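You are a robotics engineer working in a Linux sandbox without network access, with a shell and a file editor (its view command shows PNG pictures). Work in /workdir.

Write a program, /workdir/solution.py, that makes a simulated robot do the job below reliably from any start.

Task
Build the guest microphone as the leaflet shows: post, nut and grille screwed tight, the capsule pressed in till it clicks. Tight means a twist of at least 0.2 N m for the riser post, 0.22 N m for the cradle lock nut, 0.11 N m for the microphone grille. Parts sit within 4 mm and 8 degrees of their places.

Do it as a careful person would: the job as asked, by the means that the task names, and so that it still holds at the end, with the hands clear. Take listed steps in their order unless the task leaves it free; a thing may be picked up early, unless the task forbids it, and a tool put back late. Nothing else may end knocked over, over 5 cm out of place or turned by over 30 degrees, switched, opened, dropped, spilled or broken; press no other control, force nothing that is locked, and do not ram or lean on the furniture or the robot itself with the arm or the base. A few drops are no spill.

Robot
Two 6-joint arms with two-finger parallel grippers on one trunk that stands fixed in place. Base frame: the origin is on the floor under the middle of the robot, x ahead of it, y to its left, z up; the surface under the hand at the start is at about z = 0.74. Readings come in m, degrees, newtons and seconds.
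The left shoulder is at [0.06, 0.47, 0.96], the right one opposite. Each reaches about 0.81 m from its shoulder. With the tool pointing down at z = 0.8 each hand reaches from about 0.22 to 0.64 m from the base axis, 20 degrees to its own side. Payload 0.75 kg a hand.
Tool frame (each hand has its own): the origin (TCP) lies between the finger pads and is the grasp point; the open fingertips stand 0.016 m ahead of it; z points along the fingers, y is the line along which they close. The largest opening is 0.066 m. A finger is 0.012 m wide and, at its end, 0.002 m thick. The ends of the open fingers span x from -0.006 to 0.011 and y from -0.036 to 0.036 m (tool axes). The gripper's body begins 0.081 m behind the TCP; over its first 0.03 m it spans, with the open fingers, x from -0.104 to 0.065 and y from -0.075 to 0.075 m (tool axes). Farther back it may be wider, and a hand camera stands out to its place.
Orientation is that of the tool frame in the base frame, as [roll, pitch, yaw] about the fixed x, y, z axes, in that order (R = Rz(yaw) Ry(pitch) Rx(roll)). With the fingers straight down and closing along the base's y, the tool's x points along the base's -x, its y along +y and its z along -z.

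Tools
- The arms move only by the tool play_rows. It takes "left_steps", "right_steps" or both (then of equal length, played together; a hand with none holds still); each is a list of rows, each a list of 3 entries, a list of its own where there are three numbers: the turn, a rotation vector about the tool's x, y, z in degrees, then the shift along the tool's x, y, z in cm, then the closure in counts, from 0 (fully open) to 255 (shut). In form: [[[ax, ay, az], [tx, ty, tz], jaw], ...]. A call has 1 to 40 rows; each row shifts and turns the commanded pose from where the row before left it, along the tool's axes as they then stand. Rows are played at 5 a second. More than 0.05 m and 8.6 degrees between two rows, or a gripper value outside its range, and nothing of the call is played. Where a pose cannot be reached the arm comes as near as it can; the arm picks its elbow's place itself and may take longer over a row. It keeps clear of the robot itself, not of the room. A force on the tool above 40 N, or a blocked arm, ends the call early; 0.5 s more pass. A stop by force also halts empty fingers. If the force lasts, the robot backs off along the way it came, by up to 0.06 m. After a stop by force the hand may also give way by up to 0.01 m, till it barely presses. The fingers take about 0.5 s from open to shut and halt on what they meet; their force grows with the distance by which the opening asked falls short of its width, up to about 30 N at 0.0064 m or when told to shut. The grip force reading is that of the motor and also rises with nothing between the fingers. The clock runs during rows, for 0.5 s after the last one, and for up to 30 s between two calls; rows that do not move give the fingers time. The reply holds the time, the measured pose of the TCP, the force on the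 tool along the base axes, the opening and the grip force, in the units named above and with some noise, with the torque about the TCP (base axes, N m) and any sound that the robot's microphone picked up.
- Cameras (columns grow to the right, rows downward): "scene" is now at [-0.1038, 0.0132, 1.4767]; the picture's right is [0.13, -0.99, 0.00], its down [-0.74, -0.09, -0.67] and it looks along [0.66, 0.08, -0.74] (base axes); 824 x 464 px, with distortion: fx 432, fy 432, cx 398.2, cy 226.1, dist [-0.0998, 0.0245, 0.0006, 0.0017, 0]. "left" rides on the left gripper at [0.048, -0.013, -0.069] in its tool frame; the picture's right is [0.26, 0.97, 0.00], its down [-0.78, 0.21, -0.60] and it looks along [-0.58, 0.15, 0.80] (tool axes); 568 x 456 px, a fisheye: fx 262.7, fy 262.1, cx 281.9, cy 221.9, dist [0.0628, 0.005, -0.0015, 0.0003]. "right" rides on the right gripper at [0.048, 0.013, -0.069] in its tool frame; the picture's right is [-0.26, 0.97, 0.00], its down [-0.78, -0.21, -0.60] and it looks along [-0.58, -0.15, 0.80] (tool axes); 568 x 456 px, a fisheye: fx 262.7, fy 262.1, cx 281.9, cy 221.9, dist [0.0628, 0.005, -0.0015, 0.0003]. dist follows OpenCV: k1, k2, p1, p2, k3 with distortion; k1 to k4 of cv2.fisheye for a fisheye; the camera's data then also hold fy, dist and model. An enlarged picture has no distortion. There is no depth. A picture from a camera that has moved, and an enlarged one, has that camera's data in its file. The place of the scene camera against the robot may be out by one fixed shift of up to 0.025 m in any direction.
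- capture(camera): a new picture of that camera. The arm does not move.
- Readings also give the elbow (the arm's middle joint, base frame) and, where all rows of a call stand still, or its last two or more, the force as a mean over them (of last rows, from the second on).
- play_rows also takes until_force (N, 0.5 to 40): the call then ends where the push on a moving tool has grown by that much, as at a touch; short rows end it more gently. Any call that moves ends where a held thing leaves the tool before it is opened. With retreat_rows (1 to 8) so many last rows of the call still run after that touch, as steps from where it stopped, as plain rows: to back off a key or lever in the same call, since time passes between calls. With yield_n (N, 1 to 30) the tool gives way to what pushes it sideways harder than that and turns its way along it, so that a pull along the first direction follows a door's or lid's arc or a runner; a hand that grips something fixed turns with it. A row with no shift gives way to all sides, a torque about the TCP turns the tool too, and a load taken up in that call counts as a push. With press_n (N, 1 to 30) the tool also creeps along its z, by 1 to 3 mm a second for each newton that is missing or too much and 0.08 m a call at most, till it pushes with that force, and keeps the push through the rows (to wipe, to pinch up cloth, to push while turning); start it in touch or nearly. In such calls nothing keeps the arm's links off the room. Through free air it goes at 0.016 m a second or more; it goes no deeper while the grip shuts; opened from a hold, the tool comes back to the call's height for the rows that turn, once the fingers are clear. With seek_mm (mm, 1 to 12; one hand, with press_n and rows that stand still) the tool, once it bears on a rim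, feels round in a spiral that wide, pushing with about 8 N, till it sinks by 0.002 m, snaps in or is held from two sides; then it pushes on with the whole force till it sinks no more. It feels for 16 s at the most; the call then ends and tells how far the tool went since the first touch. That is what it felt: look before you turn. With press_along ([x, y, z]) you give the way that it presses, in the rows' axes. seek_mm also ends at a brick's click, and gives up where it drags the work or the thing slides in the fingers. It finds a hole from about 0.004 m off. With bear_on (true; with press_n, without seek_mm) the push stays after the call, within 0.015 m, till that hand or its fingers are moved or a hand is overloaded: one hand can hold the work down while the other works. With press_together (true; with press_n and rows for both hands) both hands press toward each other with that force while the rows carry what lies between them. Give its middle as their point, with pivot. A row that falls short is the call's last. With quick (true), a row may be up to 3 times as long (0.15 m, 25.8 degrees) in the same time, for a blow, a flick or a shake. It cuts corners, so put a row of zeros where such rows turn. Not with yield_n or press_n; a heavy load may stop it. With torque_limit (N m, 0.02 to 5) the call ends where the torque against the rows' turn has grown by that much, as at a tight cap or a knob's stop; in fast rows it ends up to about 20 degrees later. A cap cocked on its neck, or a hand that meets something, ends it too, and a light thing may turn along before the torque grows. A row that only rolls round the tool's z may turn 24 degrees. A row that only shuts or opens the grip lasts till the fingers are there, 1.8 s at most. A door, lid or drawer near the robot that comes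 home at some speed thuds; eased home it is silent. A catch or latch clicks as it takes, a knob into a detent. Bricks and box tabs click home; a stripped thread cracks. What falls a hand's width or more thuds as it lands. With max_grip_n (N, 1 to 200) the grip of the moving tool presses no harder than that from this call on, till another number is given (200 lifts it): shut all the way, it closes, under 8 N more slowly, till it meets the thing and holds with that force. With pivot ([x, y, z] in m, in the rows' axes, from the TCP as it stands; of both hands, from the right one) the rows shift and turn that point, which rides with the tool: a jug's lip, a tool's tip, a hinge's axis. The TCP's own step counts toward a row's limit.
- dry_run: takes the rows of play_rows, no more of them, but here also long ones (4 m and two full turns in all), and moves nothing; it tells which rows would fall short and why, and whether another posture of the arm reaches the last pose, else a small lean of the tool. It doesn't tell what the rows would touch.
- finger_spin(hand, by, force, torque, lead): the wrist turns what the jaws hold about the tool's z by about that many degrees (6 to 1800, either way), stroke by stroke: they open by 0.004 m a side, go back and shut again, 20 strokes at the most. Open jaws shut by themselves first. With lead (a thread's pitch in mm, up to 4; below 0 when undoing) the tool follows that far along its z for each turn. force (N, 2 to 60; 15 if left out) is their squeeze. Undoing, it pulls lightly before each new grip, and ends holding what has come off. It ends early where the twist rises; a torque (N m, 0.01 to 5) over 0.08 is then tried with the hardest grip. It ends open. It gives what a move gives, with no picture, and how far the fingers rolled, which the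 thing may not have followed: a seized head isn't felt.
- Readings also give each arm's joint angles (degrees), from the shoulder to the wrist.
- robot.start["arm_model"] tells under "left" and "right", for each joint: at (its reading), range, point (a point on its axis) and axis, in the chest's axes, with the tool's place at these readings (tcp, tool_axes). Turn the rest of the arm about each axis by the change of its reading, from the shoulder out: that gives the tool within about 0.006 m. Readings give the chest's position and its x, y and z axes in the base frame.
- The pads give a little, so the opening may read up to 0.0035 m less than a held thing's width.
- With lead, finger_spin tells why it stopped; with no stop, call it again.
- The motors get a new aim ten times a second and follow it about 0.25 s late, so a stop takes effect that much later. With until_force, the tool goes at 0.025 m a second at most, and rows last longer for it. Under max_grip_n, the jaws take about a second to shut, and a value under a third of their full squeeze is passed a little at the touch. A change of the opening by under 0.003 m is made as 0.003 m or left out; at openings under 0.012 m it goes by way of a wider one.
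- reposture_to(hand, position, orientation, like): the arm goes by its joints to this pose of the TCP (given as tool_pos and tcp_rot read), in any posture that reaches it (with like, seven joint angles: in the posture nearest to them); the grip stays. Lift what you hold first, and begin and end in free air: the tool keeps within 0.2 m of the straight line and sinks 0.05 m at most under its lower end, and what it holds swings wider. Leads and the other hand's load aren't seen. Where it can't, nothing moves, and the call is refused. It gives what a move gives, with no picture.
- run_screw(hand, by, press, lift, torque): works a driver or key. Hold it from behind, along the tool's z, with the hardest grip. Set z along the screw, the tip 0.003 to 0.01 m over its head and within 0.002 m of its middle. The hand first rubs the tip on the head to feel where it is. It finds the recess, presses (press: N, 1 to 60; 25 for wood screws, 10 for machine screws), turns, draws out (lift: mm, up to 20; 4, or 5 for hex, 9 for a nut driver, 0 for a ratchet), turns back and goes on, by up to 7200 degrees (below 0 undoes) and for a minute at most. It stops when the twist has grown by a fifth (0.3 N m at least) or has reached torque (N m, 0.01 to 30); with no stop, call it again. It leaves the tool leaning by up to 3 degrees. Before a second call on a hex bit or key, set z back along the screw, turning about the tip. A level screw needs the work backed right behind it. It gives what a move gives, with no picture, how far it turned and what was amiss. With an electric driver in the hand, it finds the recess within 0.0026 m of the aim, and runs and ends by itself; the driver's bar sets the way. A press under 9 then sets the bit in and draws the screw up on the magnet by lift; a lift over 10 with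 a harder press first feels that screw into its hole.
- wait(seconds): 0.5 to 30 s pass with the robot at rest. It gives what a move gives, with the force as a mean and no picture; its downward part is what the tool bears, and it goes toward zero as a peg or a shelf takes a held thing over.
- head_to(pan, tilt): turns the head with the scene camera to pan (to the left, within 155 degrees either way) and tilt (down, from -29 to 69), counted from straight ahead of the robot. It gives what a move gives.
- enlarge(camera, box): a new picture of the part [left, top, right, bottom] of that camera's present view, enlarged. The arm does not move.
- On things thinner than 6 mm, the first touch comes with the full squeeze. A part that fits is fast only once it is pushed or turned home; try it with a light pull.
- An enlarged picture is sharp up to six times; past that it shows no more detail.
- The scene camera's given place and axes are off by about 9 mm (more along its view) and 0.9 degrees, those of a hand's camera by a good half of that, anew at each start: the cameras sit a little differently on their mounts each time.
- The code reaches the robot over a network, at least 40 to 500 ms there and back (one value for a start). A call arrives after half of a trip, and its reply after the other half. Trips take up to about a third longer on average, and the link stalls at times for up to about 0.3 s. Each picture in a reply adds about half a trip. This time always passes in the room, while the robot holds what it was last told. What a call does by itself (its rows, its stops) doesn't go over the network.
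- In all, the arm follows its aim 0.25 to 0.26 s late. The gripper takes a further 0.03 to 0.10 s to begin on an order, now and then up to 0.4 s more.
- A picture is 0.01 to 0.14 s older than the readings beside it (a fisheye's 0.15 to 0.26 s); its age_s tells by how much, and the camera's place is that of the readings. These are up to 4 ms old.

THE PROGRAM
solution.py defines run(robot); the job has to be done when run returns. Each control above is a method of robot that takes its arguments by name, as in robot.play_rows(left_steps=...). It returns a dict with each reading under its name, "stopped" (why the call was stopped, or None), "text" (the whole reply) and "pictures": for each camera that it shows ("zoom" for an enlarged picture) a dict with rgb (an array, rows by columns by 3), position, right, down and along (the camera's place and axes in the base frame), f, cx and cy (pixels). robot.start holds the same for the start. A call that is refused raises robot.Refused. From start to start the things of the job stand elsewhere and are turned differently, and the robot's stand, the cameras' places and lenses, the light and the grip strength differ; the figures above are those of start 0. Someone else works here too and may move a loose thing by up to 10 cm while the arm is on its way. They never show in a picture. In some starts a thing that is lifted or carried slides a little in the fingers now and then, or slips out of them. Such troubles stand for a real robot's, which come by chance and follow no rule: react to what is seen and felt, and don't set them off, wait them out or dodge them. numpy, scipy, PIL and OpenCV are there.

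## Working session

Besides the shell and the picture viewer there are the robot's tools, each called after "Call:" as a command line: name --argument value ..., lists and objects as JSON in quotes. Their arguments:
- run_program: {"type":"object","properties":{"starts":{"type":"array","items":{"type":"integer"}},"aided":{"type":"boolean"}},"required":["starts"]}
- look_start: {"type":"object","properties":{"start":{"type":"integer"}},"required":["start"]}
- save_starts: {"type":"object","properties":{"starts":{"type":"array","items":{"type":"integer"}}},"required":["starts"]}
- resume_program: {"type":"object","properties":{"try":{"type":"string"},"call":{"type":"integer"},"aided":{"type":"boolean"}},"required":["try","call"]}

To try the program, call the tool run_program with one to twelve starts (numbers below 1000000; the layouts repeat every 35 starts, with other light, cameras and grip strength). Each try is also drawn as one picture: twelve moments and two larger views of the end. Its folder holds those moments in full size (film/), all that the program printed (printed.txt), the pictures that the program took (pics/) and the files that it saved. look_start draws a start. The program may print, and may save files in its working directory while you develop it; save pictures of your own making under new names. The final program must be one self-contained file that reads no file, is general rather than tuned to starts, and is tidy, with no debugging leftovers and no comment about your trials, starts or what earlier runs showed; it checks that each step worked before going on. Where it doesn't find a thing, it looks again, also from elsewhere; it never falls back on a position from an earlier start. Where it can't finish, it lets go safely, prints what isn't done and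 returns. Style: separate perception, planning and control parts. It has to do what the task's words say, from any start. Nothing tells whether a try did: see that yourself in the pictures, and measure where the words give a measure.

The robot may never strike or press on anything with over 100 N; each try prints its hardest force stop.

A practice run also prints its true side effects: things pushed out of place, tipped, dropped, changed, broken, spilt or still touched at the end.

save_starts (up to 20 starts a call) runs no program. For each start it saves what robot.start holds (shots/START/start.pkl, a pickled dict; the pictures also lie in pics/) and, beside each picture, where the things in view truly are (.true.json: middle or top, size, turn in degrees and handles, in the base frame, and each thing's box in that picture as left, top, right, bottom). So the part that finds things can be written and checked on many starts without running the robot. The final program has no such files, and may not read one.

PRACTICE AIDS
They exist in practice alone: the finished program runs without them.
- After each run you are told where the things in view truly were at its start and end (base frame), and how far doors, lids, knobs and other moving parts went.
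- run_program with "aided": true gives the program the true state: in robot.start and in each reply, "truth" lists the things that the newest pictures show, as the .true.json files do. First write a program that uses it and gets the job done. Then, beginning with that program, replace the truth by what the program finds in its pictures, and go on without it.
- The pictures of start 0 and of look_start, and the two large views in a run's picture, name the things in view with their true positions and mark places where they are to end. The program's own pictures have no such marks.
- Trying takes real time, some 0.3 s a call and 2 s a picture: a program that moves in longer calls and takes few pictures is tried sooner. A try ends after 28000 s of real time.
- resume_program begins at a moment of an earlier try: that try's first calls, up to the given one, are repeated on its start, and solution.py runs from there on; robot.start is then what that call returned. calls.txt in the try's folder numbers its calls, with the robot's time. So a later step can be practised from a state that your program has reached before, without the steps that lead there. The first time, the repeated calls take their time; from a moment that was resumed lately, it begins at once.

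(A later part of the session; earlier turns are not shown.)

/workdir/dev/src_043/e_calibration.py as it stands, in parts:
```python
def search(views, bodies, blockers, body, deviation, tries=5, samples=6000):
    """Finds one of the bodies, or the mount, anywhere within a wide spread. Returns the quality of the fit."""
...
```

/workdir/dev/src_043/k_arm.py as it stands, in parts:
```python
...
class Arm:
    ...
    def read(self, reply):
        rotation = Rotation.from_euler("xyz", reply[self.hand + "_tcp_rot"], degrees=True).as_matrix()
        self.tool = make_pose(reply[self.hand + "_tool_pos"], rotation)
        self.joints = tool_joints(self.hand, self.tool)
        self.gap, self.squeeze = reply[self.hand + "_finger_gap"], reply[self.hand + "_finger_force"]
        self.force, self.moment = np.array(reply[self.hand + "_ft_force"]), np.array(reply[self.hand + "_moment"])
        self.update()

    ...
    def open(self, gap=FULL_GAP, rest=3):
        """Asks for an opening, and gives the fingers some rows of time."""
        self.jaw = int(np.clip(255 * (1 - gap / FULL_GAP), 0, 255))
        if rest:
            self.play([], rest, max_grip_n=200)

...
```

```bash
cd /workdir; for s in 4 14 19 10 1 2 5 6 8 9 11 12; do echo "== $s: $(grep '== checkpoint' runs/043_start$s/dbg.txt | awk '{printf "%s %s@%d; ", $3,$5,$7}')"; done
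```

```text
== 4: washer 136@273; post 399@761; cradle 429@810; nut 711@1380; bush 757@1449; barrel 794@1507; flag 835@1567; ring 864@1618; capsule 912@1692; grille 1119@2073; 
== 14: washer 93@160; post 321@598; cradle 380@686; nut 639@1184; bush 684@1246; barrel 717@1297; flag 752@1343; ring 782@1388; capsule 850@1505; grille 1051@1867; windscreen 1113@1961; 
== 19: washer 85@153; post 288@538; cradle 333@608; nut 640@1187; bush 691@1259; barrel 733@1330; flag 771@1385; ring 828@1497; capsule 897@1605; grille 1114@2007; windscreen 1214@2159; 
== 10: washer 103@250; post 339@782; cradle 370@851; nut 915@2107; bush 937@2154; barrel 973@2233; flag 1007@2295; ring 1044@2389; capsule 1093@2489; grille 1304@2948; 
== 1: washer 107@210; post 406@729; cradle 456@811; nut 783@1469; bush 831@1538; barrel 864@1588; flag 909@1664; ring 944@1739; capsule 997@1820; grille 1232@2236; windscreen 1306@2339; 
== 2: washer 84@156; post 276@532; cradle 303@574; nut 557@1107; bush 587@1154; barrel 624@1216; flag 661@1270; ring 694@1320; capsule 738@1389; grille 913@1746; windscreen 996@1874; 
== 5: washer 89@190; post 305@631; cradle 338@687; nut 634@1302; bush 674@1368; barrel 717@1435; flag 756@1492; ring 796@1565; capsule 843@1641; grille 1072@2083; windscreen 1151@2217; 
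== 6: washer 113@216; post 348@661; cradle 394@740; nut 831@1532; bush 859@1576; barrel 902@1643; flag 942@1701; ring 1016@1823; capsule 1064@1897; grille 1318@2371; windscreen 1417@2531; 
== 8: washer 91@168; post 295@559; cradle 323@600; nut 830@1560; bush 852@1597; barrel 896@1671; flag 930@1719; ring 962@1771; capsule 1007@1842; grille 1208@2242; windscreen 1266@2327; 
== 9: washer 121@241; post 328@660; cradle 374@733; nut 1031@2044; bush 1056@2082; barrel 1092@2143; flag 1130@2199; ring 1161@2248; capsule 1211@2370; grille 1376@2736; windscreen 1473@2897; 
== 11: washer 82@174; post 325@667; cradle 355@717; nut 639@1339; bush 692@1440; barrel 732@1521; flag 773@1590; ring 803@1640; 
== 12: washer 92@180; post 314@617; cradle 354@687; nut 627@1242; bush 656@1298; barrel 699@1371; flag 734@1421; ring 768@1474; capsule 900@1673; grille 1118@2083; windscreen 1197@2207; 
```

```bash
cd /workdir; awk '/checkpoint cradle/{f=1} /checkpoint nut/{f=0} f' runs/043_start10/dbg.txt | grep -vE "^ *o[0-9]+ |^ *#" | cut -c1-210 | head -90
```

```text
== checkpoint cradle call 370 t 851.6
move nut [370 t852]
 plan_move <left nut final=False lean 40 cam 0.6 h10.0 c1.1 [-12  39 103 -59  45 -55]> <left nut final=True lean 40 cam 0.6 h10.0 c0.9 [ -40   46   64  -36   42 -118]> cpu5
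  examine o024 nut 0.63 err [0 0 0] tilt 1/0 yaw -74 
 grasp True gap 23.3 sq 33.2
 insert <left nut final=True lean 40 cam 0.6 h10.0 c0.9 [ -40   46   64  -36   42 -118]> [380 t875]
   seek nut
  examine o025 nut 0.69 err [ 1 -1 -1] tilt 3/1 yaw -60 misfit s0.3 h20.4 t3.0 y0.0
  lower 16.5..6.5 got 17.9 s1.2 F0
  feel 17.9 -> 8.7 in 3 F[ 4.3 -3.8 -1.1] foot:[502 -12 772]y-91t0 nut:[  1   0 115]y-59t1
 examine o026 nut 0.75 err [ 1 -1 -1] tilt 1/0 yaw -59 misfit s0.4 h7.3 t1.5 y0.0
run_down nut 0.0007 [403 t920]
 plan_orbit <orbit right lean 35 95..-5>
 examine o027 nut 0.79 err [1 0 0] tilt 1/0 yaw -59 misfit s0.1 h7.5 t0.7 y0.0
 examine o028 nut 0.78 err [1 1 0] tilt 0/0 yaw 108 misfit s0.2 h6.9 t0.3 y0.0
 examine o029 nut 0.79 err [ 1  0 -1] tilt 0/0 yaw 18 misfit s0.2 h5.3 t0.2 y0.0
 examine o030 nut 0.78 err [1 0 0] tilt 0/0 yaw -71 misfit s0.2 h3.6 t0.5 y0.0
 examine o031 nut 0.77 err [0 0 0] tilt 0/0 yaw -162 misfit s0.2 h2.1 t0.5 y0.0
 examine o032 nut 0.77 err [ 0  1 -1] tilt 1/0 yaw -72 misfit s0.2 h1.0 t0.8 y0.0
 examine o033 nut 0.78 err [0 1 0] tilt 1/0 yaw -162 misfit s0.2 h0.8 t0.7 y0.0
swivel cradle 1.5 1.7 [540 t1308]
tighten nut 28 2 [540 t1308]
 plan_orbit <orbit left lean 35 -17..-77>
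 examine o034 nut 0.78 err [0 1 0] tilt 1/0 yaw -162 misfit s0.3 h0.7 t0.9 y0.0
 tug -17: 24.6 24.6/3 24.6/3 24.4/5 24.4/5 24.4/-0 24.4/-4 24.4/-4 23.5/1 23.3/-0 23.3/-0 23.3/1 23.3/1  h-1.2 503,-12 f-91 p140 c-87 n127
 examine o035 nut 0.74 err [ 0 -1 -1] tilt 1/0 yaw 126 misfit s0.2 h0.4 t0.9 y0.0
 tug -32: 23.1 23.1/2 23.1/-7 23.1/-3 23.1/1 23.1/-1 23.1/-1 23.1/-4 23.1/-0 23.1/-2 C h0.2 503,-12 f-91 p140 c-87 n81
 examine o036 nut 0.76 err [ 0 -1 -1] tilt 1/0 yaw 81 misfit s0.3 h0.3 t0.9 y0.0
 tug -32: 23.3 23.3/-2 23.3/3 23.3/2 23.3/-2 23.3/-0 23.3/10 23.3/4 23.3/6 23.3/1 C h-1.3 502,-12 f-92 p140 c-87 n36
 examine o037 nut 0.77 err [ 1  1 -1] tilt 1/0 yaw 36 misfit s0.2 h0.1 t0.9 y0.0
 tug -32: 23.3 23.3/-5 23.3/-1 23.3/-1 23.3/1 23.3/0 23.3/0 23.3/4 23.3/6 23.3/8 C h0.3 503,-12 f-92 p140 c-87 n-9
 examine o038 nut 0.78 err [ 0 -1 -1] tilt 1/0 yaw -10 misfit s0.3 h-0.1 t0.9 y0.0
 tug -32: 23.1 23.1/3 23.1/-6 23.1/-1 23.1/2 23.1/4 23.1/-1 23.3/6 23.1/5 23.1/10 C h-0.4 502,-12 f-92 p140 c-87 n-55
 examine o039 nut 0.78 err [1 0 0] tilt 1/0 yaw -55 misfit s0.3 h-0.1 t1.0 y0.0
 tug -32: 23.3 23.3/9 23.3/12 23.3/15 23.3/20 23.5/41 23.9/29 24.4/26 FC h0.7 502,-12 f-92 p134 c-94 n-77
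 examine o040 nut 0.76 err [1 0 0] tilt 1/0 yaw -77 misfit s0.5 h-0.1 t0.9 y0.0
 tug -51: 23.5 23.3/17 23.7/28 24.1/31 F h1.1 502,-12 f-92 p133 c-95 n-79
 examine o041 nut 0.78 err [1 0 0] tilt 1/0 yaw -79 misfit s0.3 h-0.1 t0.9 y0.0
 tug -51: 23.7 23.3/12 23.3/31 23.9/26 24.6/30 F h1.4 502,-12 f-92 p132 c-96 n-81
examine o042 cradle 0.68 err [0 1 0] tilt 1/0 yaw -96 misfit s0.2 h0.1 t0.6 y-6.7
 seek cradle cpu11
examine o043 cradle 0.63 err [0 1 0] tilt 0/0 yaw -96 misfit s0.2 h0.2 t0.4 y-6.8 cpu11
loosen nut [679 t1568]
 plan_orbit <orbit right lean 35 77..17>
 examine o044 nut 0.72 err [1 1 0] tilt 1/0 yaw -81 misfit s0.5 h-0.1 t1.4 y0.0
swivel cradle 1.5 1.7 [701 t1621]
 examine o045 cradle 0.67 err [ 0 -1  0] tilt 0/0 yaw -96 misfit s0.0 h0.1 t0.2 y-6.4
  seek cradle cpu12
 examine o046 cradle 0.66 err [ 0 -1  0] tilt 0/0 yaw -87 misfit s0.1 h0.1 t0.1 y2.6 cpu13
tighten nut 28 2 [716 t1650]
 plan_orbit <orbit left lean 35 -18..-78>
 examine o047 nut 0.81 err [ 1 -1 -1] tilt 1/0 yaw 23 misfit s0.3 h0.0 t1.2 y0.0
 tug -18: 25.0 25.0/-1 24.8/4 24.8/2 24.8/5 24.8/1 24.8/0 24.8/-4 24.8/-0 24.8/2 24.8/0 24.8/4 24.8/2 C h0.2 502,-12 f-92 p132 c-88 n-37
 examine o048 nut 0.77 err [0 0 0] tilt 1/0 yaw -37 misfit s0.4 h-0.2 t1.1 y0.0
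 tug -33: 24.8 24.8/1 24.8/2 24.8/-0 24.8/2 24.8/3 25.0/17 25.0/15 25.0/14 24.6/10 C h-0.4 502,-12 f-92 p132 c-89 n-67
 examine o049 nut 0.76 err [ 1 -1  0] tilt 1/0 yaw -67 misfit s0.4 h-0.2 t1.2 y0.0
 tug -33: 24.6 23.9/-7 23.3/7 23.3/9 23.3/21 23.3/6 23.5/23 23.9/24 24.4/21 F h0.1 496,-16 f-98 p125 c-96 n-84
  seek foot
  seek cradle cpu14
  seek nut
 examine o050 nut 0.66 err [0 1 0] tilt 1/0 yaw -84 misfit s0.8 h-0.0 t1.0 y0.0 cpu16
 tug -57: 23.7 23.3/10 23.3/27 23.7/32 24.4/28 F h0.6 496,-16 f-98 p124 c-97 n-87
examine o051 cradle 0.66 err [0 0 0] tilt 1/0 yaw -97 misfit s0.2 h0.1 t0.6 y-7.6
 seek cradle cpu13
examine o052 cradle 0.60 err [0 0 0] tilt 1/0 yaw -97 misfit s0.2 h0.2 t0.6 y-7.7 cpu14
loosen nut [794 t1835]
 plan_orbit <orbit right lean 35 75..15>
  seek foot
 examine o053 nut 0.73 err [0 0 0] tilt 2/0 yaw -87 misfit s0.5 h-0.2 t1.6 y0.0
swivel cradle 1.5 1.7 [816 t1891]
 examine o054 cradle 0.67 err [1 1 0] tilt 0/0 yaw -96 misfit s0.1 h0.0 t0.3 y-6.7
 examine o055 cradle 0.67 err [1 1 0] tilt 0/0 yaw -90 misfit s0.1 h0.1 t0.2 y-0.2
  seek cradle cpu13
 examine o056 cradle 0.71 err [1 1 0] tilt 0/0 yaw -90 misfit s0.1 h0.2 t0.1 y-0.1 cpu14
  seek cradle cpu14
 examine o057 cradle 0.68 err [1 0 0] tilt 0/0 yaw -87 misfit s0.1 h0.3 t0.2 y3.0 cpu15
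tighten nut 28 2 [849 t1973]
 plan_orbit <orbit left lean 35 -18..-78>
 examine o058 nut 0.79 err [ 0  0 -1] tilt 1/0 yaw 10 misfit s0.3 h0.2 t1.3 y0.0
 tug -18: 23.3 23.3/0 23.3/6 23.3/-3 23.3/-3 23.3/-2 23.3/-8 23.3/-2 23.3/4 23.3/3 23.3/9 23.3/5 23.3/2 C h-2.9 496,-16 f-98 p125 c-87 n-54
 examine o059 nut 0.82 err [0 0 0] tilt 1/0 yaw -55 misfit s0.3 h-0.0 t1.3 y0.0
 tug -33: 23.3 23.3/5 23.3/3 23.3/1 23.3/9 23.3/16 23.3/27 23.3/27 23.7/35 24.1/29 FC h-0.7 496,-16 f-98 p123 c-89 n-90
 examine o060 nut 0.79 err [0 0 0] tilt 1/0 yaw -90 misfit s0.2 h0.0 t1.0 y0.0
 tug -18: 23.5 23.3/15 23.5/27 24.1/26 F h-2.0 496,-16 f-98 p123 c-90 n-91
 examine o061 nut 0.79 err [0 0 0] tilt 1/0 yaw -91 misfit s0.3 h-0.0 t0.6 y0.0
 tug -18: 23.7 23.3/8 23.3/30 24.1/30 F h-0.0 496,-16 f-98 p122 c-91 n-92
examine o062 cradle 0.70 err [1 0 0] tilt 0/0 yaw -91 misfit s0.1 h0.1 t0.3 y-1.1
** nut misfit s0.3 h-0.0 t0.6 y0.0 foot:[496 -16 772]y-98t0 nut:[  0   0 106]y-92t0
```

```bash
cd /workdir; for s in 4 14 19 10 1 2 5 6 8 9 11 12; do echo "== $s"; grep -E "^ *(tug|tighten|loosen|wring|wrung|plan_orbit|\*\* (post|cradle|nut|bush|ring|grille|windscreen))" runs/043_start$s/dbg.txt | python3 -c "
import sys,re
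out=[]
for l in sys.stdin:
    l=l.strip(); w=l.split()
    if w[0]=='tug':
        m=re.search(r' (F?C?) h(\S+) (\S+) f(\S+) p(\S+) c(\S+) n(\S+)',l); tw=[int(x.split('/')[1]) for x in w if '/' in x]
        if not m: out.append('?'); continue
        f,p,c=int(m[4]),int(m[5]),int(m[6])
        key=(m[3],f,(p-f)%360,c if cur=='nut' else '')
        s=(m[1] or '-')+str(max(tw) if tw else '')
        if key!=last: s+='['+' '.join(str(b) for a,b in zip(last,key) if a!=b)+']'
        last=key; out.append(s)
    elif w[0]=='tighten': cur=w[1]; last=(0,0,0,0 if cur=='nut' else ''); out.append('\n  '+cur)
    elif w[0]=='loosen': out.append('LOOSEN')
    elif w[0]=='plan_orbit' and out and out[-1].startswith('\n'): out.append(w[2][0]+w[4])
print(' '.join(out)[1:])
"; done
```

```text
== 4
  post l50 C6[454,36 -90 294] C8[251] C11[222] -25[-91] -24[453,36] F18[196] F21[193] F15[192] F26[189] 
  nut l35 C4[452,36 -92 189 -90] C3 C2[452,35] C3 C10 C33[-93 190 -92] F27 F30 
  nut l35 F35[452,35 -93 190 -91] F29[452,36 -92 189]
== 14
  post l40 F22[553,35 -91 177] C31[133] F21[-92 124] F33[123] F26 F35 
  nut l35 C3[553,35 -92 123 -90] -3[-85] C4 C38[552,35 -93 -86] F33 F41[-87] 
  nut l40 F27[552,36 -93 124 -87] F28
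== 19
  post l40 -9[506,-15 -90 213] C18[505,-14 -91 173] F26[172] F29 F31[171] F33[170] 
  nut l35 -9[506,-14 -91 170 -89] C7 C8[506,-15] C8 C2 FC34[505,-15 -90] F31 F31[-92 171 -91] 
  nut l40 F42[506,-13 -91 171 -88] F36[-92 172]
== 10
  post l40 C7[505,-14 -90 260] FC30[234] F33[504,-14 233] F35[232] F33[503,-13 -91] F43[502,-12 231] 
  nut l35 -5[503,-12 -91 231 -87] C2 C10[502,-12 -92 232] C8[503,-12] C10[502,-12] FC41[226 -94] F31[225 -95] F31[224 -96] LOOSEN 
  nut l35 C5[502,-12 -92 224 -88] C17[-89] F24[496,-16 -98 223 -96] F32[222 -97] LOOSEN 
  nut l35 C9[496,-16 -98 223 -87] FC35[221 -89] F27[-90] F30[220 -91]
== 1
  post l40 C8[504,-14 -90 8] C13[321] C11[274] C12[232] -31[221] C28[-91 180] F28 F22[171] F20[168] F33[166] 
  nut l35 -10[505,-14 -91 166 -89] C7[-88] C4[-87] C5[504,-14] C11 C36[-88] F28 F24 
  nut l40 F26[505,-13 -91 167 -86] F25
== 2
  post l50 C17[454,36 -90 134] F22[454,37 -91 125] F18[453,37 122] F20[120] F26[118] 
  nut l35 C4[453,37 -92 118 -90] C4 C4[-91] -33[452,36 -92] F21 F26[-93] 
  nut l35 F35[453,38 -92 118 -91] F37[-92]
== 5
  post l40 -20[505,-14 -90 217] F23[204] F20[203] F26[202] F26[-91 192] 
  nut l35 C5[505,-14 -91 192 -87] C4[505,-13] C5 C8[505,-14] C6[191 -88] C35[-92 -90] F27[190 -91] F26[-92] 
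  nut l40 F21[505,-13 -92 190 -93] F22[189]
== 6
  post l40 C8[505,-14 -90 259] FC27[504,-13 -91 238] C25[219] -27[218] F26[-92 192] F36[503,-12 -91 191] F35[502,-11] F39[501,-10] 
  nut l35 C7[502,-10 -91 192 -90] C6 C7 C9[499,-12 -94 193 -92] C4[498,-12 -95 192 -93] FC39[498,-13 -95] F36[497,-12] F42 LOOSEN 
  nut l35 C4[497,-12 -95 193 -89] FC33[498,-12 -90] F36[497,-12 192] F36 
  nut l40 F36[498,-12 -95 193 -89] F36[498,-11]
== 8
  post l40 C7[505,-15 -90 276] -18[505,-14 256] F21[254] F25[253] F28[252] F25 
  nut l35 C8[505,-14 -91 253 -88] C3 C5[504,-14 -89] C4[502,-15 -92 252 -90] C13[-91] FC42[241 -102] F31[240 -104] F44[-93 -105] LOOSEN 
  nut l35 C11[501,-15 -93 239 -91] FC40[-94 238 -94] F34[-95] F37[237 -96] LOOSEN 
  nut l35 C4[499,-16 -95 237 -89] C37[236 -91] F27[500,-16 -92] F36[235 -93] 
  nut l40 F27[499,-16 -95 235 -94] F22
== 9
  post r40 F38[506,35 -91 195] F33[506,34 194] F35[505,34] F38[193] 
  nut l35 C8[505,34 -91 193 -89] C7 C11 C8[504,34] C8[-92 -90] FC25[503,34 -93 186 -99] F32[185 -100] F33[502,34] LOOSEN 
  nut l35 C7[502,34 -93 185 -88] FC29[499,32 -96 183 -93] F33[500,33 -95 182 -94] F28 LOOSEN 
  nut l35 C4[499,32 -95 182 -90] FC35[498,32 181 -93] F31[180 -94] F28[499,32 179] LOOSEN 
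  nut l35 C7[498,32 -96 180 -89] FC38[179 -91] F29[-92] F32 
  nut l35 F39[498,33 -96 179 -92] F34
== 11
  post l50 C6[455,35 -90 298] C18[453,37 264] C22[452,38 -91 224] F24[223] -34[451,38] F26[215] F30 F23[451,39 213] 
  nut l35 C6[450,39 -91 213 -90] C7[450,38 -92 214] C5 C9 C14[-91] F31[213 -92] F30[-93]
== 12
  post l40 C6[554,36 -90 265] C34[223] C29[179] F28 F26 F35 F40[-91 180] 
  nut l35 C5[553,37 -91 180 -89] C11[-86] C15 F27[554,37 179 -87] F30[-88] 
  nut l40 F29[553,38 -91 180 -91] F35
```

```bash
cd /workdir; cat > dev/a43.py <<'EOF'
import sys,re,numpy as np
np.set_printoptions(precision=1,suppress=True,linewidth=200)
import dv; from dv import M
s=sys.argv[1]
calls=open(f'/workdir/runs/043_start{s}/calls.txt').read().split('\n')
print(calls[int(sys.argv[2])][:400])
EOF
head -c 1500 runs/043_start10/calls.txt; ls runs/043_start10 | grep -v "^o\|^ck"; wc -l runs/043_start10/follow.txt; cat dev/src/j_postures.py
```

```text
1 2.4 s play_rows
2 5.7 s play_rows
3 7.3 s head_to
4 8.9 s wait
5 9.4 s capture
6 11.5 s enlarge
7 12.3 s enlarge
8 17.1 s enlarge
9 20.3 s enlarge
10 22.6 s enlarge
11 24.1 s enlarge
12 25.6 s enlarge
13 33.7 s enlarge
14 44.7 s enlarge
15 46.8 s enlarge
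16 49.9 s enlarge
17 53.0 s enlarge
18 55.2 s enlarge
19 59.2 s enlarge
20 63.5 s play_rows
21 64.0 s capture
22 64.8 s enlarge
23 65.8 s capture
24 70.9 s play_rows
25 71.4 s capture
26 76.7 s play_rows
27 77.3 s capture
28 80.8 s play_rows
29 81.3 s capture
30 86.7 s play_rows
31 87.2 s capture
32 90.5 s play_rows
33 91.0 s capture
34 94.4 s play_rows
35 94.9 s capture
36 98.1 s play_rows
37 101.4 s play_rows
38 101.9 s capture
39 102.7 s enlarge
40 103.7 s capture
41 108.4 s play_rows
42 108.9 s capture
43 114.5 s play_rows
44 115.2 s capture
45 121.4 s play_rows
46 121.8 s capture
47 127.5 s play_rows
48 128.0 s capture
49 132.8 s play_rows
50 133.4 s capture
51 138.2 s play_rows
52 138.9 s capture
53 142.1 s play_rows
54 151.2 s play_rows
55 151.8 s capture
56 157.8 s play_rows
57 158.2 s capture
58 160.2 s play_rows
59 162.1 s play_rows
60 163.7 s play_rows
61 165.4 s play_rows
62 167.2 s play_rows
63 169.1 s play_rows
64 171.2 s play_rows
65 180.5 s play_rows
66 181.7 s play_rows
67 183.6 s play_rows
68 184.1 s capture
69 184.9 s enlarge
70 187.9 s play_rows
71 189.5 s play_rows
72 191.2 s play_rows
73 192.8 s play_rows
74 194.6 s play_rows
75 196.3 s play_rows
76 198.0 s play_rows
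77 199.8 s play_rows
78 203.3 s placalls.txt
dbg.txt
film
film.png
follow.txt
pics
printed.txt
solution.py
869 runs/043_start10/follow.txt


# =============================================================================
# Planning: postures for watching, turning, holding and pressing
# =============================================================================

FINGERTIP = np.array([4 * MM, 0, 15.5 * MM])


def park_joints(arm):
    """Where an arm hides nothing from the head."""
    return arm.model.joints(leaning([0.30, 0.42 * SIDES[arm.hand], 1.07], 0, 0))


def watch_joints(arm, world):
    """Where an idle arm waits: off to its side, with its camera on the microphone."""
    heading = -50 * SIDES[arm.hand]
    return arm.model.joints(leaning(world["foot"].place + rot_z(heading) @ [-0.30, 0, 0.23], heading, 40))


def vantages(arm):
    """Joint angles at which a hand's camera sees its side of the board in various ways."""
    side = SIDES[arm.hand]
    for x, y, turn, lean, roll in ((0.40, 0.20, 0, 0, 0), (0.47, 0.10, 0, 30, 0), (0.38, 0.26, 0, 0, 70),
                                   (0.45, 0.08, -30, 40, 0), (0.50, 0.18, 30, 35, 0), (0.42, 0.16, 0, 10, -60),
                                   (0.50, 0.40, 0, 15, 0)):
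        place = np.array([x, side * y, 0.95])
        yield arm.model.joints(leaning(place, azimuth(place - shoulder(arm.hand)) + side * turn, lean, roll))


def way_out(room, pose, gap):
    """The pose to which an open hand best backs off from a grasp."""
    options = []
    for back, rise in ((45, 15), (45, 0), (25, 35), (0, 50), (30, 0)):
        shift = (rise * UP - back * pose[:3, 2]) * MM
        path = [room.arm.model.joints(shifted(pose, share * shift)) for share in (0.15, 0.35, 0.65, 1)]
        least = min(room.clearance(joints, gap, 2 * MM) for joints in path)
        feasible = min(map(joint_margin, path)) > 0 and abs(path[-1] - path[0]).max() < 50
        options.append((least - (not feasible), -len(options), shifted(pose, shift)))
    return max(options, key=lambda option: option[:2])[2]


class Orbit:
    """The headings, from first to last clockwise, over which a leaning hand can turn an upright part."""

    def __init__(self, arm, opening, lean, first, last):
        self.arm, self.opening, self.lean, self.first, self.last = arm, opening, lean, first, last

    @property
    def span(self):
        return self.first - self.last

    def pose(self, point, heading):
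        return leaning(point, heading, self.lean) @ make_pose(-GRIP_POINT)

    def steps(self, start):
        """The headings at the start and the end of each small step of a stroke."""
        headings = np.linspace(start, self.last, round((start - self.last) / 5) + 1)
        return zip(headings, headings[1:])

    def arc(self, point, start, end):
        headings = np.linspace(start, end, int(abs(end - start) / 5) + 2)[1:]
        return [self.arm.model.joints(self.pose(point, heading)) for heading in headings]

    def square_to(self, heading):
        """The best start of a stroke on eight flats, to which the fingers are square at a heading."""
        start = self.first - (self.first - heading) % 45
        return start if start > self.last + 19 else self.first


def free_orbits(room, points, opening, lean, elbow):
    """The orbits at a lean about some points of an axis that are clear and keep the elbow bent."""
    arm, run, last = room.arm, [], None
    for heading in azimuth(points[0] - shoulder(arm.hand)) + np.arange(100, -101, -5):
        stops = [arm.model.joints(leaning(point, heading, lean) @ make_pose(-GRIP_POINT)) for point in points]
        free = all(joint_margin(joints) > 3 and joints[2] > elbow and room.clearance(joints, opening, 5 * MM) > 2.5 * MM
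                   for joints in stops)
        run = [] if not free else run + [heading] if run and abs(stops[0] - last).max() < 18 else [heading]
        last = stops[0]
        if run:
            yield Orbit(arm, opening, lean, run[0], run[-1])


def plan_orbit(rooms, points, opening, leans, span):
    """The orbit at the first lean that allows the span, else the widest one. A stretched arm is the last resort."""
    best = None
    for elbow, enough in ((STEADY_ELBOW, 50), (STEADY_ELBOW - 7, 40), (0, 20)):
        for lean, room in itertools.product(leans, rooms):
            for orbit in free_orbits(room, points, opening, lean, elbow):
                best = orbit if best is None or orbit.span > best.span + 1 else best
            if best and best.span > span - 1:
                break
        if best and best.span > enough - 1:
            spare = max(best.span - span, 0) / 2
            return Orbit(best.arm, opening, best.lean, best.first - spare, best.last + spare)
    raise Trouble("no hand has room to turn the part")


def plan_press(rooms, point, gap):
    """The arm and the hand pose with which the fingertips, a gap apart, best press down about a point."""
    options = []
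    for room, lean, turn in itertools.product(rooms, range(0, 71, 5), (0, 15, -15, 30, -30)):
        pose = leaning(point, azimuth(point - shoulder(room.arm.hand)) + turn, lean) @ make_pose(-FINGERTIP)
        stops = reachable(room.arm, pose, HOVER)
        if stops and room.clearance(stops[0], gap, 4 * MM) > 0.5 * MM:
            options.append((lean / 30 + abs(turn) / 20 + awkwardness(stops), room.arm, pose))
    if not options:
        raise Trouble("no hand has room to press on the part")
    return min(options, key=lambda option: option[0])[1:]


def plan_hold(rooms, point, opening):
    """The arm and the hand pose that best take hold of an upright stem from the side."""
    options = []
    for room, lean, turn, roll in itertools.product(rooms, range(60, 96, 5), range(-80, 81, 10), (0, 180)):
        pose = leaning(point, azimuth(point - shoulder(room.arm.hand)) + turn, lean, roll) @ make_pose(-GRIP_POINT)
        stops = [room.arm.model.joints(pose @ make_pose(-back * UP)) for back in (0, 0.02, 0.045)]
        if min(map(joint_margin, stops)) > 3 and abs(stops[-1] - stops[0]).max() < 50:
            clearance = min(room.clearance(joints, opening, 0.015) for joints in stops)
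            if clearance > 1.5 * MM:
                cost = awkwardness(stops) + 6 * MM / clearance + SIDES[room.arm.hand] * turn / 200
                options.append((cost, room.arm, pose))
    if not options:
        raise Trouble("no hand has room to hold the barrel")
    return min(options, key=lambda option: option[0])[1:]
```

```bash
cd /workdir; cat dev/src/c_models.py
```

```text
# =============================================================================
# Models: the parts, the work place and the robot
# =============================================================================

TABLE_Z, BOARD_Z, FOOT_Z = 0.74, 0.75, 0.772


def tube(bore, radius, height, chamfer, at=(0, 0)):
    return Lathe([(bore, height / 2, 0), (bore, 0, 1), (radius - chamfer, 0, 0), (radius, chamfer, 0),
                  (radius, height - chamfer, 0), (radius - chamfer, height, 0), (bore, height, 1),
                  (bore, height / 2, 0)], at)


def bored_block(half, height, bore):
    return (block((-half, half), (-half, half), (0, height)),
            Lathe([(bore + 1, height, 0), (bore, height, 1), (bore, height - 5, 0)]))


SHAPES = {
    "board": Shape(block((-160, 160), (-400, 400), (-10, 0))),
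    "foot": Shape(Lathe([(0, 0, 0), (72.5, 0, 0), (74.9, 2.5, 0), (74.9, 14.3, 0), (63.8, 21.1, 0.5), (0, 24, 0)]),
                  Lathe([(3.8, 23.8, 0), (3.8, 42.8, 0), (2.6, 44, 0), (0, 44, 0)])),
    "post socket": Shape(*bored_block(20.9, 16, 12)),
    "barrel socket": Shape(*bored_block(24.9, 30, 13.3)),
    "capsule socket": Shape(*bored_block(17.9, 16, 8.2)),
    "washer": Shape(tube(4.25, 16.85, 9, 0.5)),
    "post": Shape(Lathe([(0, 10, 0), (4.3, 10, 0), (4.3, 0, 1), (10.4, 0, 0), (11, 0.6, 0), (11, 55.4, 0),
                         (10.4, 56, 0), (3.7, 56, 1), (3.7, 80.2, 0), (2.9, 81, 0), (0, 81, 0)])),
    "cradle": Shape(tube(4.15, 11.85, 11, 0.3), tube(16.95, 22.4, 18, 0.3, (56, 0)),
                    Lathe([(0, 0, 0), (20, 0, 0), (20, 8.9, 1), (0, 8.9, 0)], (-50, 0)),
                    block((8, 37), (-6.8, 6.8), (0, 8.9)), block((-35, -8), (-6.8, 6.8), (0, 8.9))),
    "nut": Shape(Lathe([(4, 6, 0), (4, 0, 1), (7.5, 0, 0), (7.5, 4.5, 0), (12.7, 4.5, 0), (12.7, 13, 1), (4, 13, 1),
                        (4, 6, 0)])),
    "bush": Shape(Lathe([(12.8, 12, 0), (12.8, 0, 1), (14.8, 0, 0), (15.4, 0.6, 0), (15.4, 16, 0), (20.8, 16, 0),
                         (21.4, 16.6, 0), (21.4, 24.4, 0), (20.8, 25, 0), (12.8, 25, 1), (12.8, 12, 0)])),
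    "barrel": Shape(Lathe([(0, 0, 0), (11.1, 0, 0), (12.2, 1.1, 0), (12.2, 54, 0), (17.3, 54, 0), (18.35, 55, 0),
                           (18.35, 61, 0), (17.3, 62, 0), (15.85, 62, 0), (15.85, 107.2, 0), (14.7, 108.3, 0),
                           (12.8, 108.3, 1), (12.8, 118, 1), (7.4, 118, 1), (7.4, 108, 0), (0, 108, 0)])),
    "flag": Shape(*bored_block(24.9, 32, 16.6)),
    "ring": Shape(tube(16.35, 19.9, 11, 0.4)),
    "capsule": Shape(Lathe([(0, 0, 0), (6.7, 0, 0), (7.3, 0.6, 0), (7.3, 8.8, 0), (11.4, 8.8, 1), (11.4, 27.7, 0),
                            (10.1, 29, 0), (0, 29, 0)])),
    "grille": Shape(Lathe([(0, 8, 0), (13, 8, 0), (13, 0, 1), (20.7, 0, 0), (20.7, 11.3, 0), (20.5, 11.5, 0),
                           (20.5, 36, 0), (19, 41, 0), (14, 45.7, 0), (0, 47.3, 0)])),
    "windscreen": Shape(Lathe([(0, 30, 0), (21, 30, 0), (21, 0, 1), (26, 0, 0), (28.9, 2.9, 0), (28.9, 34.3, 0),
                               (26, 43, 0), (19, 48.4, 0), (0, 51.6, 0)])),
}

# The colours of the parts against that of the board: means and spreads of the
# logarithms of red to green, of blue to green and of green.
RED, TEAL = ((0.6, 0.1, -0.7), (0.2, 0.2, 0.9)), ((-0.55, 0.2, -0.2), (0.25, 0.15, 1.0))
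YELLOW, GOLD = ((0.05, -0.75, 0.1), (0.17, 0.35, 0.9)), ((0.12, -0.55, -0.1), (0.13, 0.3, 0.8))
DARK, BRIGHT = ((-0.07, 0.15, -0.8), (0.08, 0.1, 0.55)), ((-0.07, 0.13, 0.1), (0.08, 0.1, 0.7))
TINTS = {"foot": DARK, "flag": TEAL, "bush": RED, "washer": RED, "ring": YELLOW, "cradle": DARK, "barrel": DARK,
         "capsule": GOLD, "windscreen": DARK, "grille": BRIGHT, "nut": DARK, "post": BRIGHT}

# What is fixed to the board, and where it stands from the middle of the board's top (mm).
FIXTURES = {"board": (0, 0), "post socket": (70, 220), "barrel socket": (70, -220), "capsule socket": (-70, -330)}


class Part:
    """How a part is built in.

    Its seat is at a place on its base, and rim is the radius and the height of
    the face on which it may be pressed. Above the seat, it hangs clear of all
    else from the height clear on, fits closely below the height guide, and a
    thread or a catch holds it up at the height stop. A part that does not stay
    round between the fingers is let slide in.
    """

    def __init__(self, base, place, rim, clear, guide=None, stop=0, slides=False):
        self.base, self.place, self.rim, self.slides = base, np.array(place) * MM, np.array(rim) * MM, slides
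        self.clear, self.guide, self.stop = clear * MM, (guide or clear) * MM, stop * MM


# The parts in the order of the leaflet.
PARTS = {
    "washer": Part("foot", (0, 0, 23.5), (11, 9), 20.5),
    "post": Part("foot", (0, 0, 32.5), (8, 56), 11.5, stop=5.5),
    "cradle": Part("post", (0, 0, 56), (9, 11), 25),
    "nut": Part("post", (0, 0, 67), (9, 13), 14, stop=8),
    "bush": Part("cradle", (56, 0, 2), (17, 25), 16, slides=True),
    "barrel": Part("bush", (0, 0, -29), (10, 118), 54),
    "flag": Part("barrel", (0, 0, 62), (22, 32), 56, 46.3),
    "ring": Part("barrel", (0, 0, 94), (18.5, 11), 24, 14.3),
    "capsule": Part("barrel", (0, 0, 109.2), (0, 29), 8.8, stop=1.6),
    "grille": Part("barrel", (0, 0, 108.3), (0, 47), 29.9, 9.7, stop=3.3),
    "windscreen": Part("grille", (0, 0, 11.6), (12, 49.5), 36, 25, slides=True),
}
PITCH = 1.25 * MM
CRADLE_YAW = -90.0

# The parts whose turn about their axis matters, with the angle after which they look the same.
PERIODS = {"cradle": 360, "flag": 90}
REVERSIBLE = ("washer", "flag", "ring")

# The hand frame has the tool's axes, with x = 0 in the middle of the fingertips.
HAND_IN_TOOL = np.array([3.1 * MM, 0, 0.7 * MM, 0, 0.3, 0])
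FULL_GAP = 0.066


class Fingertip(Hull):
    """The wedge of a finger. Only the edges that start at its tip are real."""

    def __init__(self, corners):
        super().__init__(corners)
        real = (self.ends[:, :, 2] > 0).any(axis=1)
        self.ends, self.sides = self.ends[real], self.sides[real]


def finger(side):
    wedge = [(5, 0.1, 15.5), (5, 1, 15.5), (-5, 0.1, 15), (-5, 1, 15), (16, 5.8, -40), (16, 24.9, -38),
             (-29.1, 6.7, -56), (-25, 24, -38)]
    root = [(x, y, z) for y in (8.5, 25)
            for x, z in ((14, -39), (22, -46), (25.5, -57), (22, -82), (-33, -82), (-33, -56))]
    return Shape(Fingertip(np.array(wedge) * [1, side, 1]), Hull(np.array(root) * [1, side, 1], 0))


FINGERS = {side: finger(side) for side in (1, -1)}


def palm(side):
    """The rail, the motor, the camera on its stalk and the housing opposite it."""
    rail = [(x, y * flip, z) for x, y in ((-32, 77), (20, 77), (30, 15)) for flip in (1, -1) for z in (-82, -106)]
    housing = [(x, y, z) for y in (-24, 24)
               for x, z in ((-30, -108), (-74, -100), (-116, -116), (-106, -148), (-30, -146))]
    camera = [(x, y - 13 * side, z) for y in (-12, 12) for x, z in ((25, -92), (36, -76), (52, -63), (65, -78), (54, -92))]
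    return Shape(Hull(rail, 0), block((-32, 24), (-22, 22), (-225, -106), 0), Hull(housing, 0), Hull(camera, 0))


SIDES = {"left": 1, "right": -1}
PALMS = {hand: palm(side) for hand, side in SIDES.items()}
FOREARM = Shape(block((-45, 35), (-32, 32), (-110, 30), 0), block((-22, 22), (-22, 22), (-330, -110), 0))

UPPER_ARM, FOREARM_LENGTH, HAND_LENGTH = np.hypot(0.3, 0.06), 0.3, 0.1997
ELBOW_OFFSET = np.degrees(np.arctan2(0.06, 0.3))
JOINT_LOW = np.array([-170, -100, 20, -165, 13, -165.0])
JOINT_HIGH = np.array([170, 71, 165, 165, 103, 165.0])
STEADY_ELBOW = 45
AIM_LOW, AIM_HIGH = JOINT_LOW - 2, JOINT_HIGH + [2, -1.1, 2, 2, 2, 2]


def shoulder(hand):
    return np.array([0.06, 0.47 * SIDES[hand], 0.96])


def links(hand, joints):
    """The poses of the forearm (at the wrist) and of the tool for the six joint angles."""
    waist, lift, elbow, roll, pitch, spin = joints
    forearm = rot_z(waist) @ rot_y(lift + elbow)
    wrist = shoulder(hand) + rot_z(waist) @ rot_y(lift + ELBOW_OFFSET)[:, 2] * UPPER_ARM + forearm[:, 2] * FOREARM_LENGTH
    forearm = forearm @ rot_z(roll)
    tool = forearm @ rot_y(pitch) @ rot_z(spin)
    return make_pose(wrist, forearm), make_pose(wrist + tool[:, 2] * HAND_LENGTH, tool)


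def tool_pose(hand, joints):
    return links(hand, joints)[1]


def tool_joints(hand, pose):
    """The joint angles for a tool pose. Out of reach, the elbow comes out straight."""
    wrist = pose[:3, 3] - pose[:3, 2] * HAND_LENGTH - shoulder(hand)
    cosine = (wrist @ wrist - UPPER_ARM ** 2 - FOREARM_LENGTH ** 2) / (2 * UPPER_ARM * FOREARM_LENGTH)
    bend = np.arccos(min(max(cosine, -1), 1))
    lift = np.degrees(np.arctan2(np.hypot(wrist[0], wrist[1]), wrist[2]) - np.arctan2(
        FOREARM_LENGTH * np.sin(bend), UPPER_ARM + FOREARM_LENGTH * np.cos(bend))) - ELBOW_OFFSET
    waist, elbow = azimuth(wrist), np.degrees(bend) + ELBOW_OFFSET
    rest = (rot_z(waist) @ rot_y(lift + elbow)).T @ pose[:3, :3]
    return np.array([waist, lift, elbow, azimuth(rest[:, 2]), angle_between(rest[:, 2], UP),
                     azimuth([-rest[2, 0], rest[2, 1]])])


def joint_margin(joints):
    return np.minimum(joints - JOINT_LOW, JOINT_HIGH - joints).min()


def awkwardness(stops):
    """The cost of working through some postures: near a joint's limit, or so stretched that the hand is unsteady."""
    return 6 / (min(map(joint_margin, stops)) + 2) + max(STEADY_ELBOW - stops[0][2], 0) / 12


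def leaning(place, heading, lean, roll=0.0):
    """A hand pose whose fingers lean from straight down toward a heading."""
    return make_pose(place, rot_z(heading) @ rot_y(180 - lean) @ rot_z(roll))


def finger_bodies(pose, gap, carrier=None):
    return [Body("finger", shape, pose @ make_pose([0, side * gap / 2, 0]), carrier) for side, shape in FINGERS.items()]


class World:
    """What stands where. A part that is built in rides on its base, and so all of them on the foot."""

    def __init__(self, board_place):
        self.bodies = {name: Body(name, SHAPES[name], make_pose(board_place + np.r_[at, 0] * MM))
                       for name, at in FIXTURES.items()}
        self.built = []

    def __getitem__(self, name):
        return self.bodies[name]

    def __contains__(self, name):
        return name in self.bodies

    def put(self, name, pose):
        self.bodies[name] = Body(name, SHAPES[name], pose)

    def forget(self, name):
        if name not in self.built:
            self.bodies.pop(name, None)

    def others(self, *names):
        return [body for name, body in self.bodies.items() if name not in names]

    def loose(self):
        """The names of the parts that are known and not yet built in."""
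        return [name for name in PARTS if name in self and name not in self.built]

    def outside(self, points):
        """How far each point lies beyond the edge of the board."""
        board = self["board"]
        return (abs(points - board.place) - board.shape.high)[..., :2].max(axis=-1)

    def ground(self, points, margin=0.0):
        """The height of the board or the table under each point."""
        return np.where(self.outside(points) < margin, BOARD_Z, TABLE_Z)

    def over_foot(self, points):
        return np.linalg.norm((points - self["foot"].place)[..., :2], axis=-1) < 0.066 if "foot" in self else False

    def likelihood(self, body):
        """How readily a loose part is believed to lie as it does: upright, on the board and in no other thing."""
        cloud = apply(body.pose, body.shape.cloud)
        if any((other.shape.distance(apply(inverse(other.pose), cloud)) < -3 * MM).mean() > 0.15
               for other in self.others("board", body.name)):
            return 0.0
        odd = 0.03 * (body.axis[2] < 0.999) + 0.05 * (body.axis[2] < -0.2)
        return (1 - odd) / (1 + (max(self.outside(body.middle), 0) / 0.16) ** 2)

    def seat(self, name):
        """The pose in which a part belongs."""
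        base = self[PARTS[name].base]
        yaw = azimuth(self["cradle"].pose[:, 0]) if name == "flag" else CRADLE_YAW
        return make_pose(apply(base.pose, PARTS[name].place), rot_between(UP, base.axis) @ rot_z(yaw))

    def on_seat(self, name, height=0.0):
        """The pose of a part at a height right above its seat, turned about its axis as it is."""
        seat = self.seat(name)
        return seat @ make_pose(height * UP, rot_z(azimuth((inverse(seat) @ self[name].pose)[:, 0])))

    def misfit(self, name):
        """How a part lies against its seat: sideways, in height, in tilt and in its turn about the axis."""
        local = inverse(self.seat(name)) @ self[name].pose
        middle = apply(local, SHAPES[name].middle * UP)
        turn = wrap(azimuth(local[:, 0]), PERIODS[name]) if name in PERIODS else 0.0
        return np.hypot(middle[0], middle[1]), local[2, 3], angle_between(local[:3, 2], UP), turn

    def engaged(self, name):
        """Whether a part is far enough on the way to its seat to be guided; at a thread or a catch, also straight."""
        sideways, height, tilt, _ = self.misfit(name)
        part = PARTS[name]
        return sideways < 4 * MM and tilt < (7 if part.stop else 28) and height < part.guide - 2.5 * MM

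    def sunken(self, name):
        """Whether a part is thought to stand below its seat, where it cannot be."""
        return PARTS[name].base in self and self.misfit(name)[0] < 8 * MM and self.misfit(name)[1] < -3 * MM

    def seated(self, name):
        sideways, height, tilt, _ = self.misfit(name)
        return sideways < 3 * MM and tilt < 4.5 and abs(height) < 2 * MM

    def nominal(self, body):
        """The offset of a body if it sat exactly on its seat, turned as it is. Only built-in parts have one of their own."""
        if body.name not in self.built:
            return body.offset
        return make_pose(PARTS[body.name].place, rot_z(azimuth(body.offset[:, 0])))

    def turns(self, body, offset):
        """An offset of a body and, if it is built in and can swivel, the same at other turns."""
        period = PERIODS.get(body.name, 1) if body.name in self.built else 1
        return [offset @ make_pose(rotation=rot_z(angle)) for angle in np.arange(0, period, 22.5)]

    def build_in(self, name):
        self[name].ride(self[PARTS[name].base])
        self.built.append(name)
        self[name].offset = self.nominal(self[name])

    def play(self):
        """The spreads of the things in the microphone that can shift or turn without a hand on them."""
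        play = {"foot": spread([2, 2, 0.01], 0.001), "cradle": spread(0.05, [0.2, 0.2, 2]),
                "bush": spread([0.6, 0.6, 0.1], 0.1), "barrel": spread([0.8, 0.8, 0.2], [0.8, 0.8, 0.01]),
                "flag": spread([0.3, 0.3, 0.1], [0.1, 0.1, 2])}
        return {self[name]: play[name] for name in play if name in self.built or name == "foot" and name in self}


class Grip:
    """Where the fingers may take a part: on the line through x (mm) along its axis, at some heights (mm).

    The first height is the best. headings are the ways that the hand may face
    about that line, by default all. A makeshift grip only serves to move the part.
    A soft part is only pinched, by so many millimetres.
    """

    def __init__(self, width, heights, x=0, headings=range(0, 360, 10), makeshift=False, pinch=0):
        self.width, self.heights, self.x = width * MM, np.array(heights) * MM, x * MM
        self.headings, self.makeshift, self.pinch = headings, makeshift, pinch * MM


GRIPS = {
    "washer": [Grip(33.7, (7, 9, 11), pinch=4)],
    "post": [Grip(22, (38, 46, 30)), Grip(22, (20, 9), makeshift=True), Grip(7.4, (66,), makeshift=True)],
    "cradle": [Grip(23.7, (8, 10.5), 0, (0, 180, 15, -15, 165, -165))],
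    "nut": [Grip(25.4, (10, 12)), Grip(25.4, (5.5,), makeshift=True)],
    "bush": [Grip(42.8, (21.5,), pinch=5), Grip(30.8, (8,), makeshift=True, pinch=5)],
    "barrel": [Grip(31.7, (88, 98, 76))],
    "flag": [Grip(49.8, (18, 25), 0, (0, 90, 180, 270))],
    "ring": [Grip(39.8, (8, 10.5))],
    "capsule": [Grip(22.8, (21, 24)), Grip(22.8, (14,), makeshift=True)],
    "grille": [Grip(41, (22, 30))],
    "windscreen": [Grip(57.8, (22, 29), pinch=8)],
}
# The grips by which a part that is built in is swivelled about its axis.
SWIVEL_GRIPS = {"cradle": [Grip(44.8, (12,), 56), Grip(40, (6,), -50)], "flag": GRIPS["flag"]}
# The grips by which a threaded part is run down, and by which it is tightened: on its flats, where it has any.
SPIN_GRIPS = {"post": Grip(22, (38,)), "nut": Grip(25.4, (11.5,)), "grille": Grip(41, (22,))}
TIGHT_GRIPS = {"post": Grip(21.5, (9,)), "nut": Grip(24.5, (11,)), "grille": Grip(41, (22,))}
TAIL_GRIP = Grip(24.4, (8,))
GRIP_POINT = np.array([0, 0, 10 * MM])


@cache
def resting_poses(name):
    """The poses in which a part rests on the plane z = 0, the upright one first."""
    shape = SHAPES[name]
    section = np.unique(shape.corners[:, 1:].round(5), axis=0)
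    hull, poses = ConvexHull(section), []
    for (first, last), (y, z, offset) in zip(hull.simplices, hull.equations):
        along = (section[[first, last]] - shape.middle[1:]) @ [-z, y]
        if y > -1e-6 and along.min() < -MM < MM < along.max() and np.ptp(along) > 5.5 * MM:
            tip = rot_y(angle_between([0, y, z], -UP)) @ rot_z(-90 if y > 1e-6 else 0)
            middle = tip @ shape.middle
            poses.append(make_pose([-middle[0], -middle[1], -offset], tip))
    return sorted((pose for pose in poses if pose[2, 2] > -0.99 or name not in REVERSIBLE), key=lambda pose: -pose[2, 2])
```

```bash
cd /workdir; awk '/checkpoint grille/{f=1} f' runs/043_start4/dbg.txt | grep -vE "^ *tug" | cut -c1-200 | head -70
```

```text
== checkpoint grille call 1119 t 2073.2
tighten nut 28 2 [1119 t2073]
 plan_orbit <orbit left lean 35 -52..-112>
  seek foot
 examine o083 nut 0.73 err [1 1 0] tilt 0/0 yaw -49 misfit s0.7 h-0.1 t0.3 y0.0
  seek foot
 examine o084 nut 0.74 err [1 1 0] tilt 0/0 yaw -49 misfit s0.4 h-0.1 t0.1 y0.0 cpu3
examine o085 flag 0.84 err [0 0 0] tilt 0/0 yaw 85 misfit s0.5 h-0.2 t0.2 y-4.3
swivel flag [1151 t2125]
 examine o086 flag 0.86 err [0 0 0] tilt 0/0 yaw 85 misfit s0.5 h-0.2 t0.2 y-4.4
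 examine o087 flag 0.87 err [0 0 0] tilt 0/0 yaw 90 misfit s0.8 h-0.2 t0.3 y0.7
move windscreen [1167 t2151]
 plan_move <left windscreen final=False lean 50 cam 0.8 h22.0 c1.1 [-20  33 121 -72  52 -30]> <left windscreen final=True lean 50 cam 0.8 h22.0 c0.5 [-63  35  71  49  49 104]>
  examine o088 windscreen 0.91 err [0 0 0] tilt 0/0 yaw 34 
 grasp True gap 50.4 sq 2.0
 insert <left windscreen final=True lean 50 cam 0.8 h22.0 c0.5 [-63  35  72  49  49 104]> [1176 t2173]
  # 1177 play_rows ['stopped in row 14 (left hand): the held thing left the tool; the commanded pose is now the measured one']
  !! Slip the windscreen left the left hand
>> Trying again: the windscreen left the left hand.
recover [1177 t2176]
 review [1180 t2181]
  survey windscreen missing cpu4
find windscreen [1185 t2187]
 find_at_seat windscreen [1185 t2187]
   seek windscreen
  examine o089 windscreen 0.45 err [ 236 -140  174] tilt 3/76 yaw -55 misfit s6.8 h-13.3 t3.9 y0.0
 survey windscreen missing cpu3
 survey windscreen missing cpu4
 survey windscreen missing
 survey windscreen missing
 survey windscreen missing cpu3
 survey windscreen missing
 survey windscreen missing
 survey windscreen
move windscreen [1210 t2249]
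 plan_move <left windscreen final=False lean 60 cam -0.9 h22.0 c1.2 [ -29   46  100   70   63 -139]> <left windscreen final=True lean 61 cam -0.9 h22.0 c0.5 [-66  35  77  68  48 -93]>
   seek windscreen
  examine o090 windscreen 0.18 err [337 287 -13] tilt 29/75 yaw -55 
  !! Trouble the windscreen is not where it was thought to be
>> Trying again: the windscreen is not where it was thought to be.
recover [1215 t2260]
 review [1215 t2260]
  survey windscreen missing cpu3
find windscreen [1220 t2269]
 find_at_seat windscreen [1220 t2269]
   seek windscreen
  examine o091 windscreen 0.47 err [ 236 -140  173] tilt 2/76 yaw -55 misfit s7.8 h-13.8 t2.6 y0.0
 survey windscreen missing
 survey windscreen missing cpu4
 survey windscreen missing
 survey windscreen missing
 survey windscreen missing
 survey windscreen missing
 survey windscreen missing
 survey windscreen
move windscreen [1245 t2327]
 plan_move <left windscreen final=False lean 50 cam -0.8 h22.0 c1.2 [ -25   38  108   73   48 -133]> <left windscreen final=True lean 50 cam -0.8 h22.0 c0.5 [-63  35  70  50  50 -76]>
   seek windscreen
  examine o092 windscreen 0.19 err [332 292  -4] tilt 27/76 yaw -55 
  !! Trouble the windscreen is not where it was thought to be
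>> Trying again: the windscreen is not where it was thought to be.
recover [1250 t2338]
 review [1250 t2338]
  survey windscreen missing cpu3
find windscreen [1255 t2347]
 find_at_seat windscreen [1255 t2347]
   seek windscreen
  examine o093 windscreen 0.47 err [ 231 -144  164] tilt 5/76 yaw -55 misfit s9.3 h-23.6 t5.4 y0.0
 survey windscreen missing
 survey windscreen missing cpu3
```

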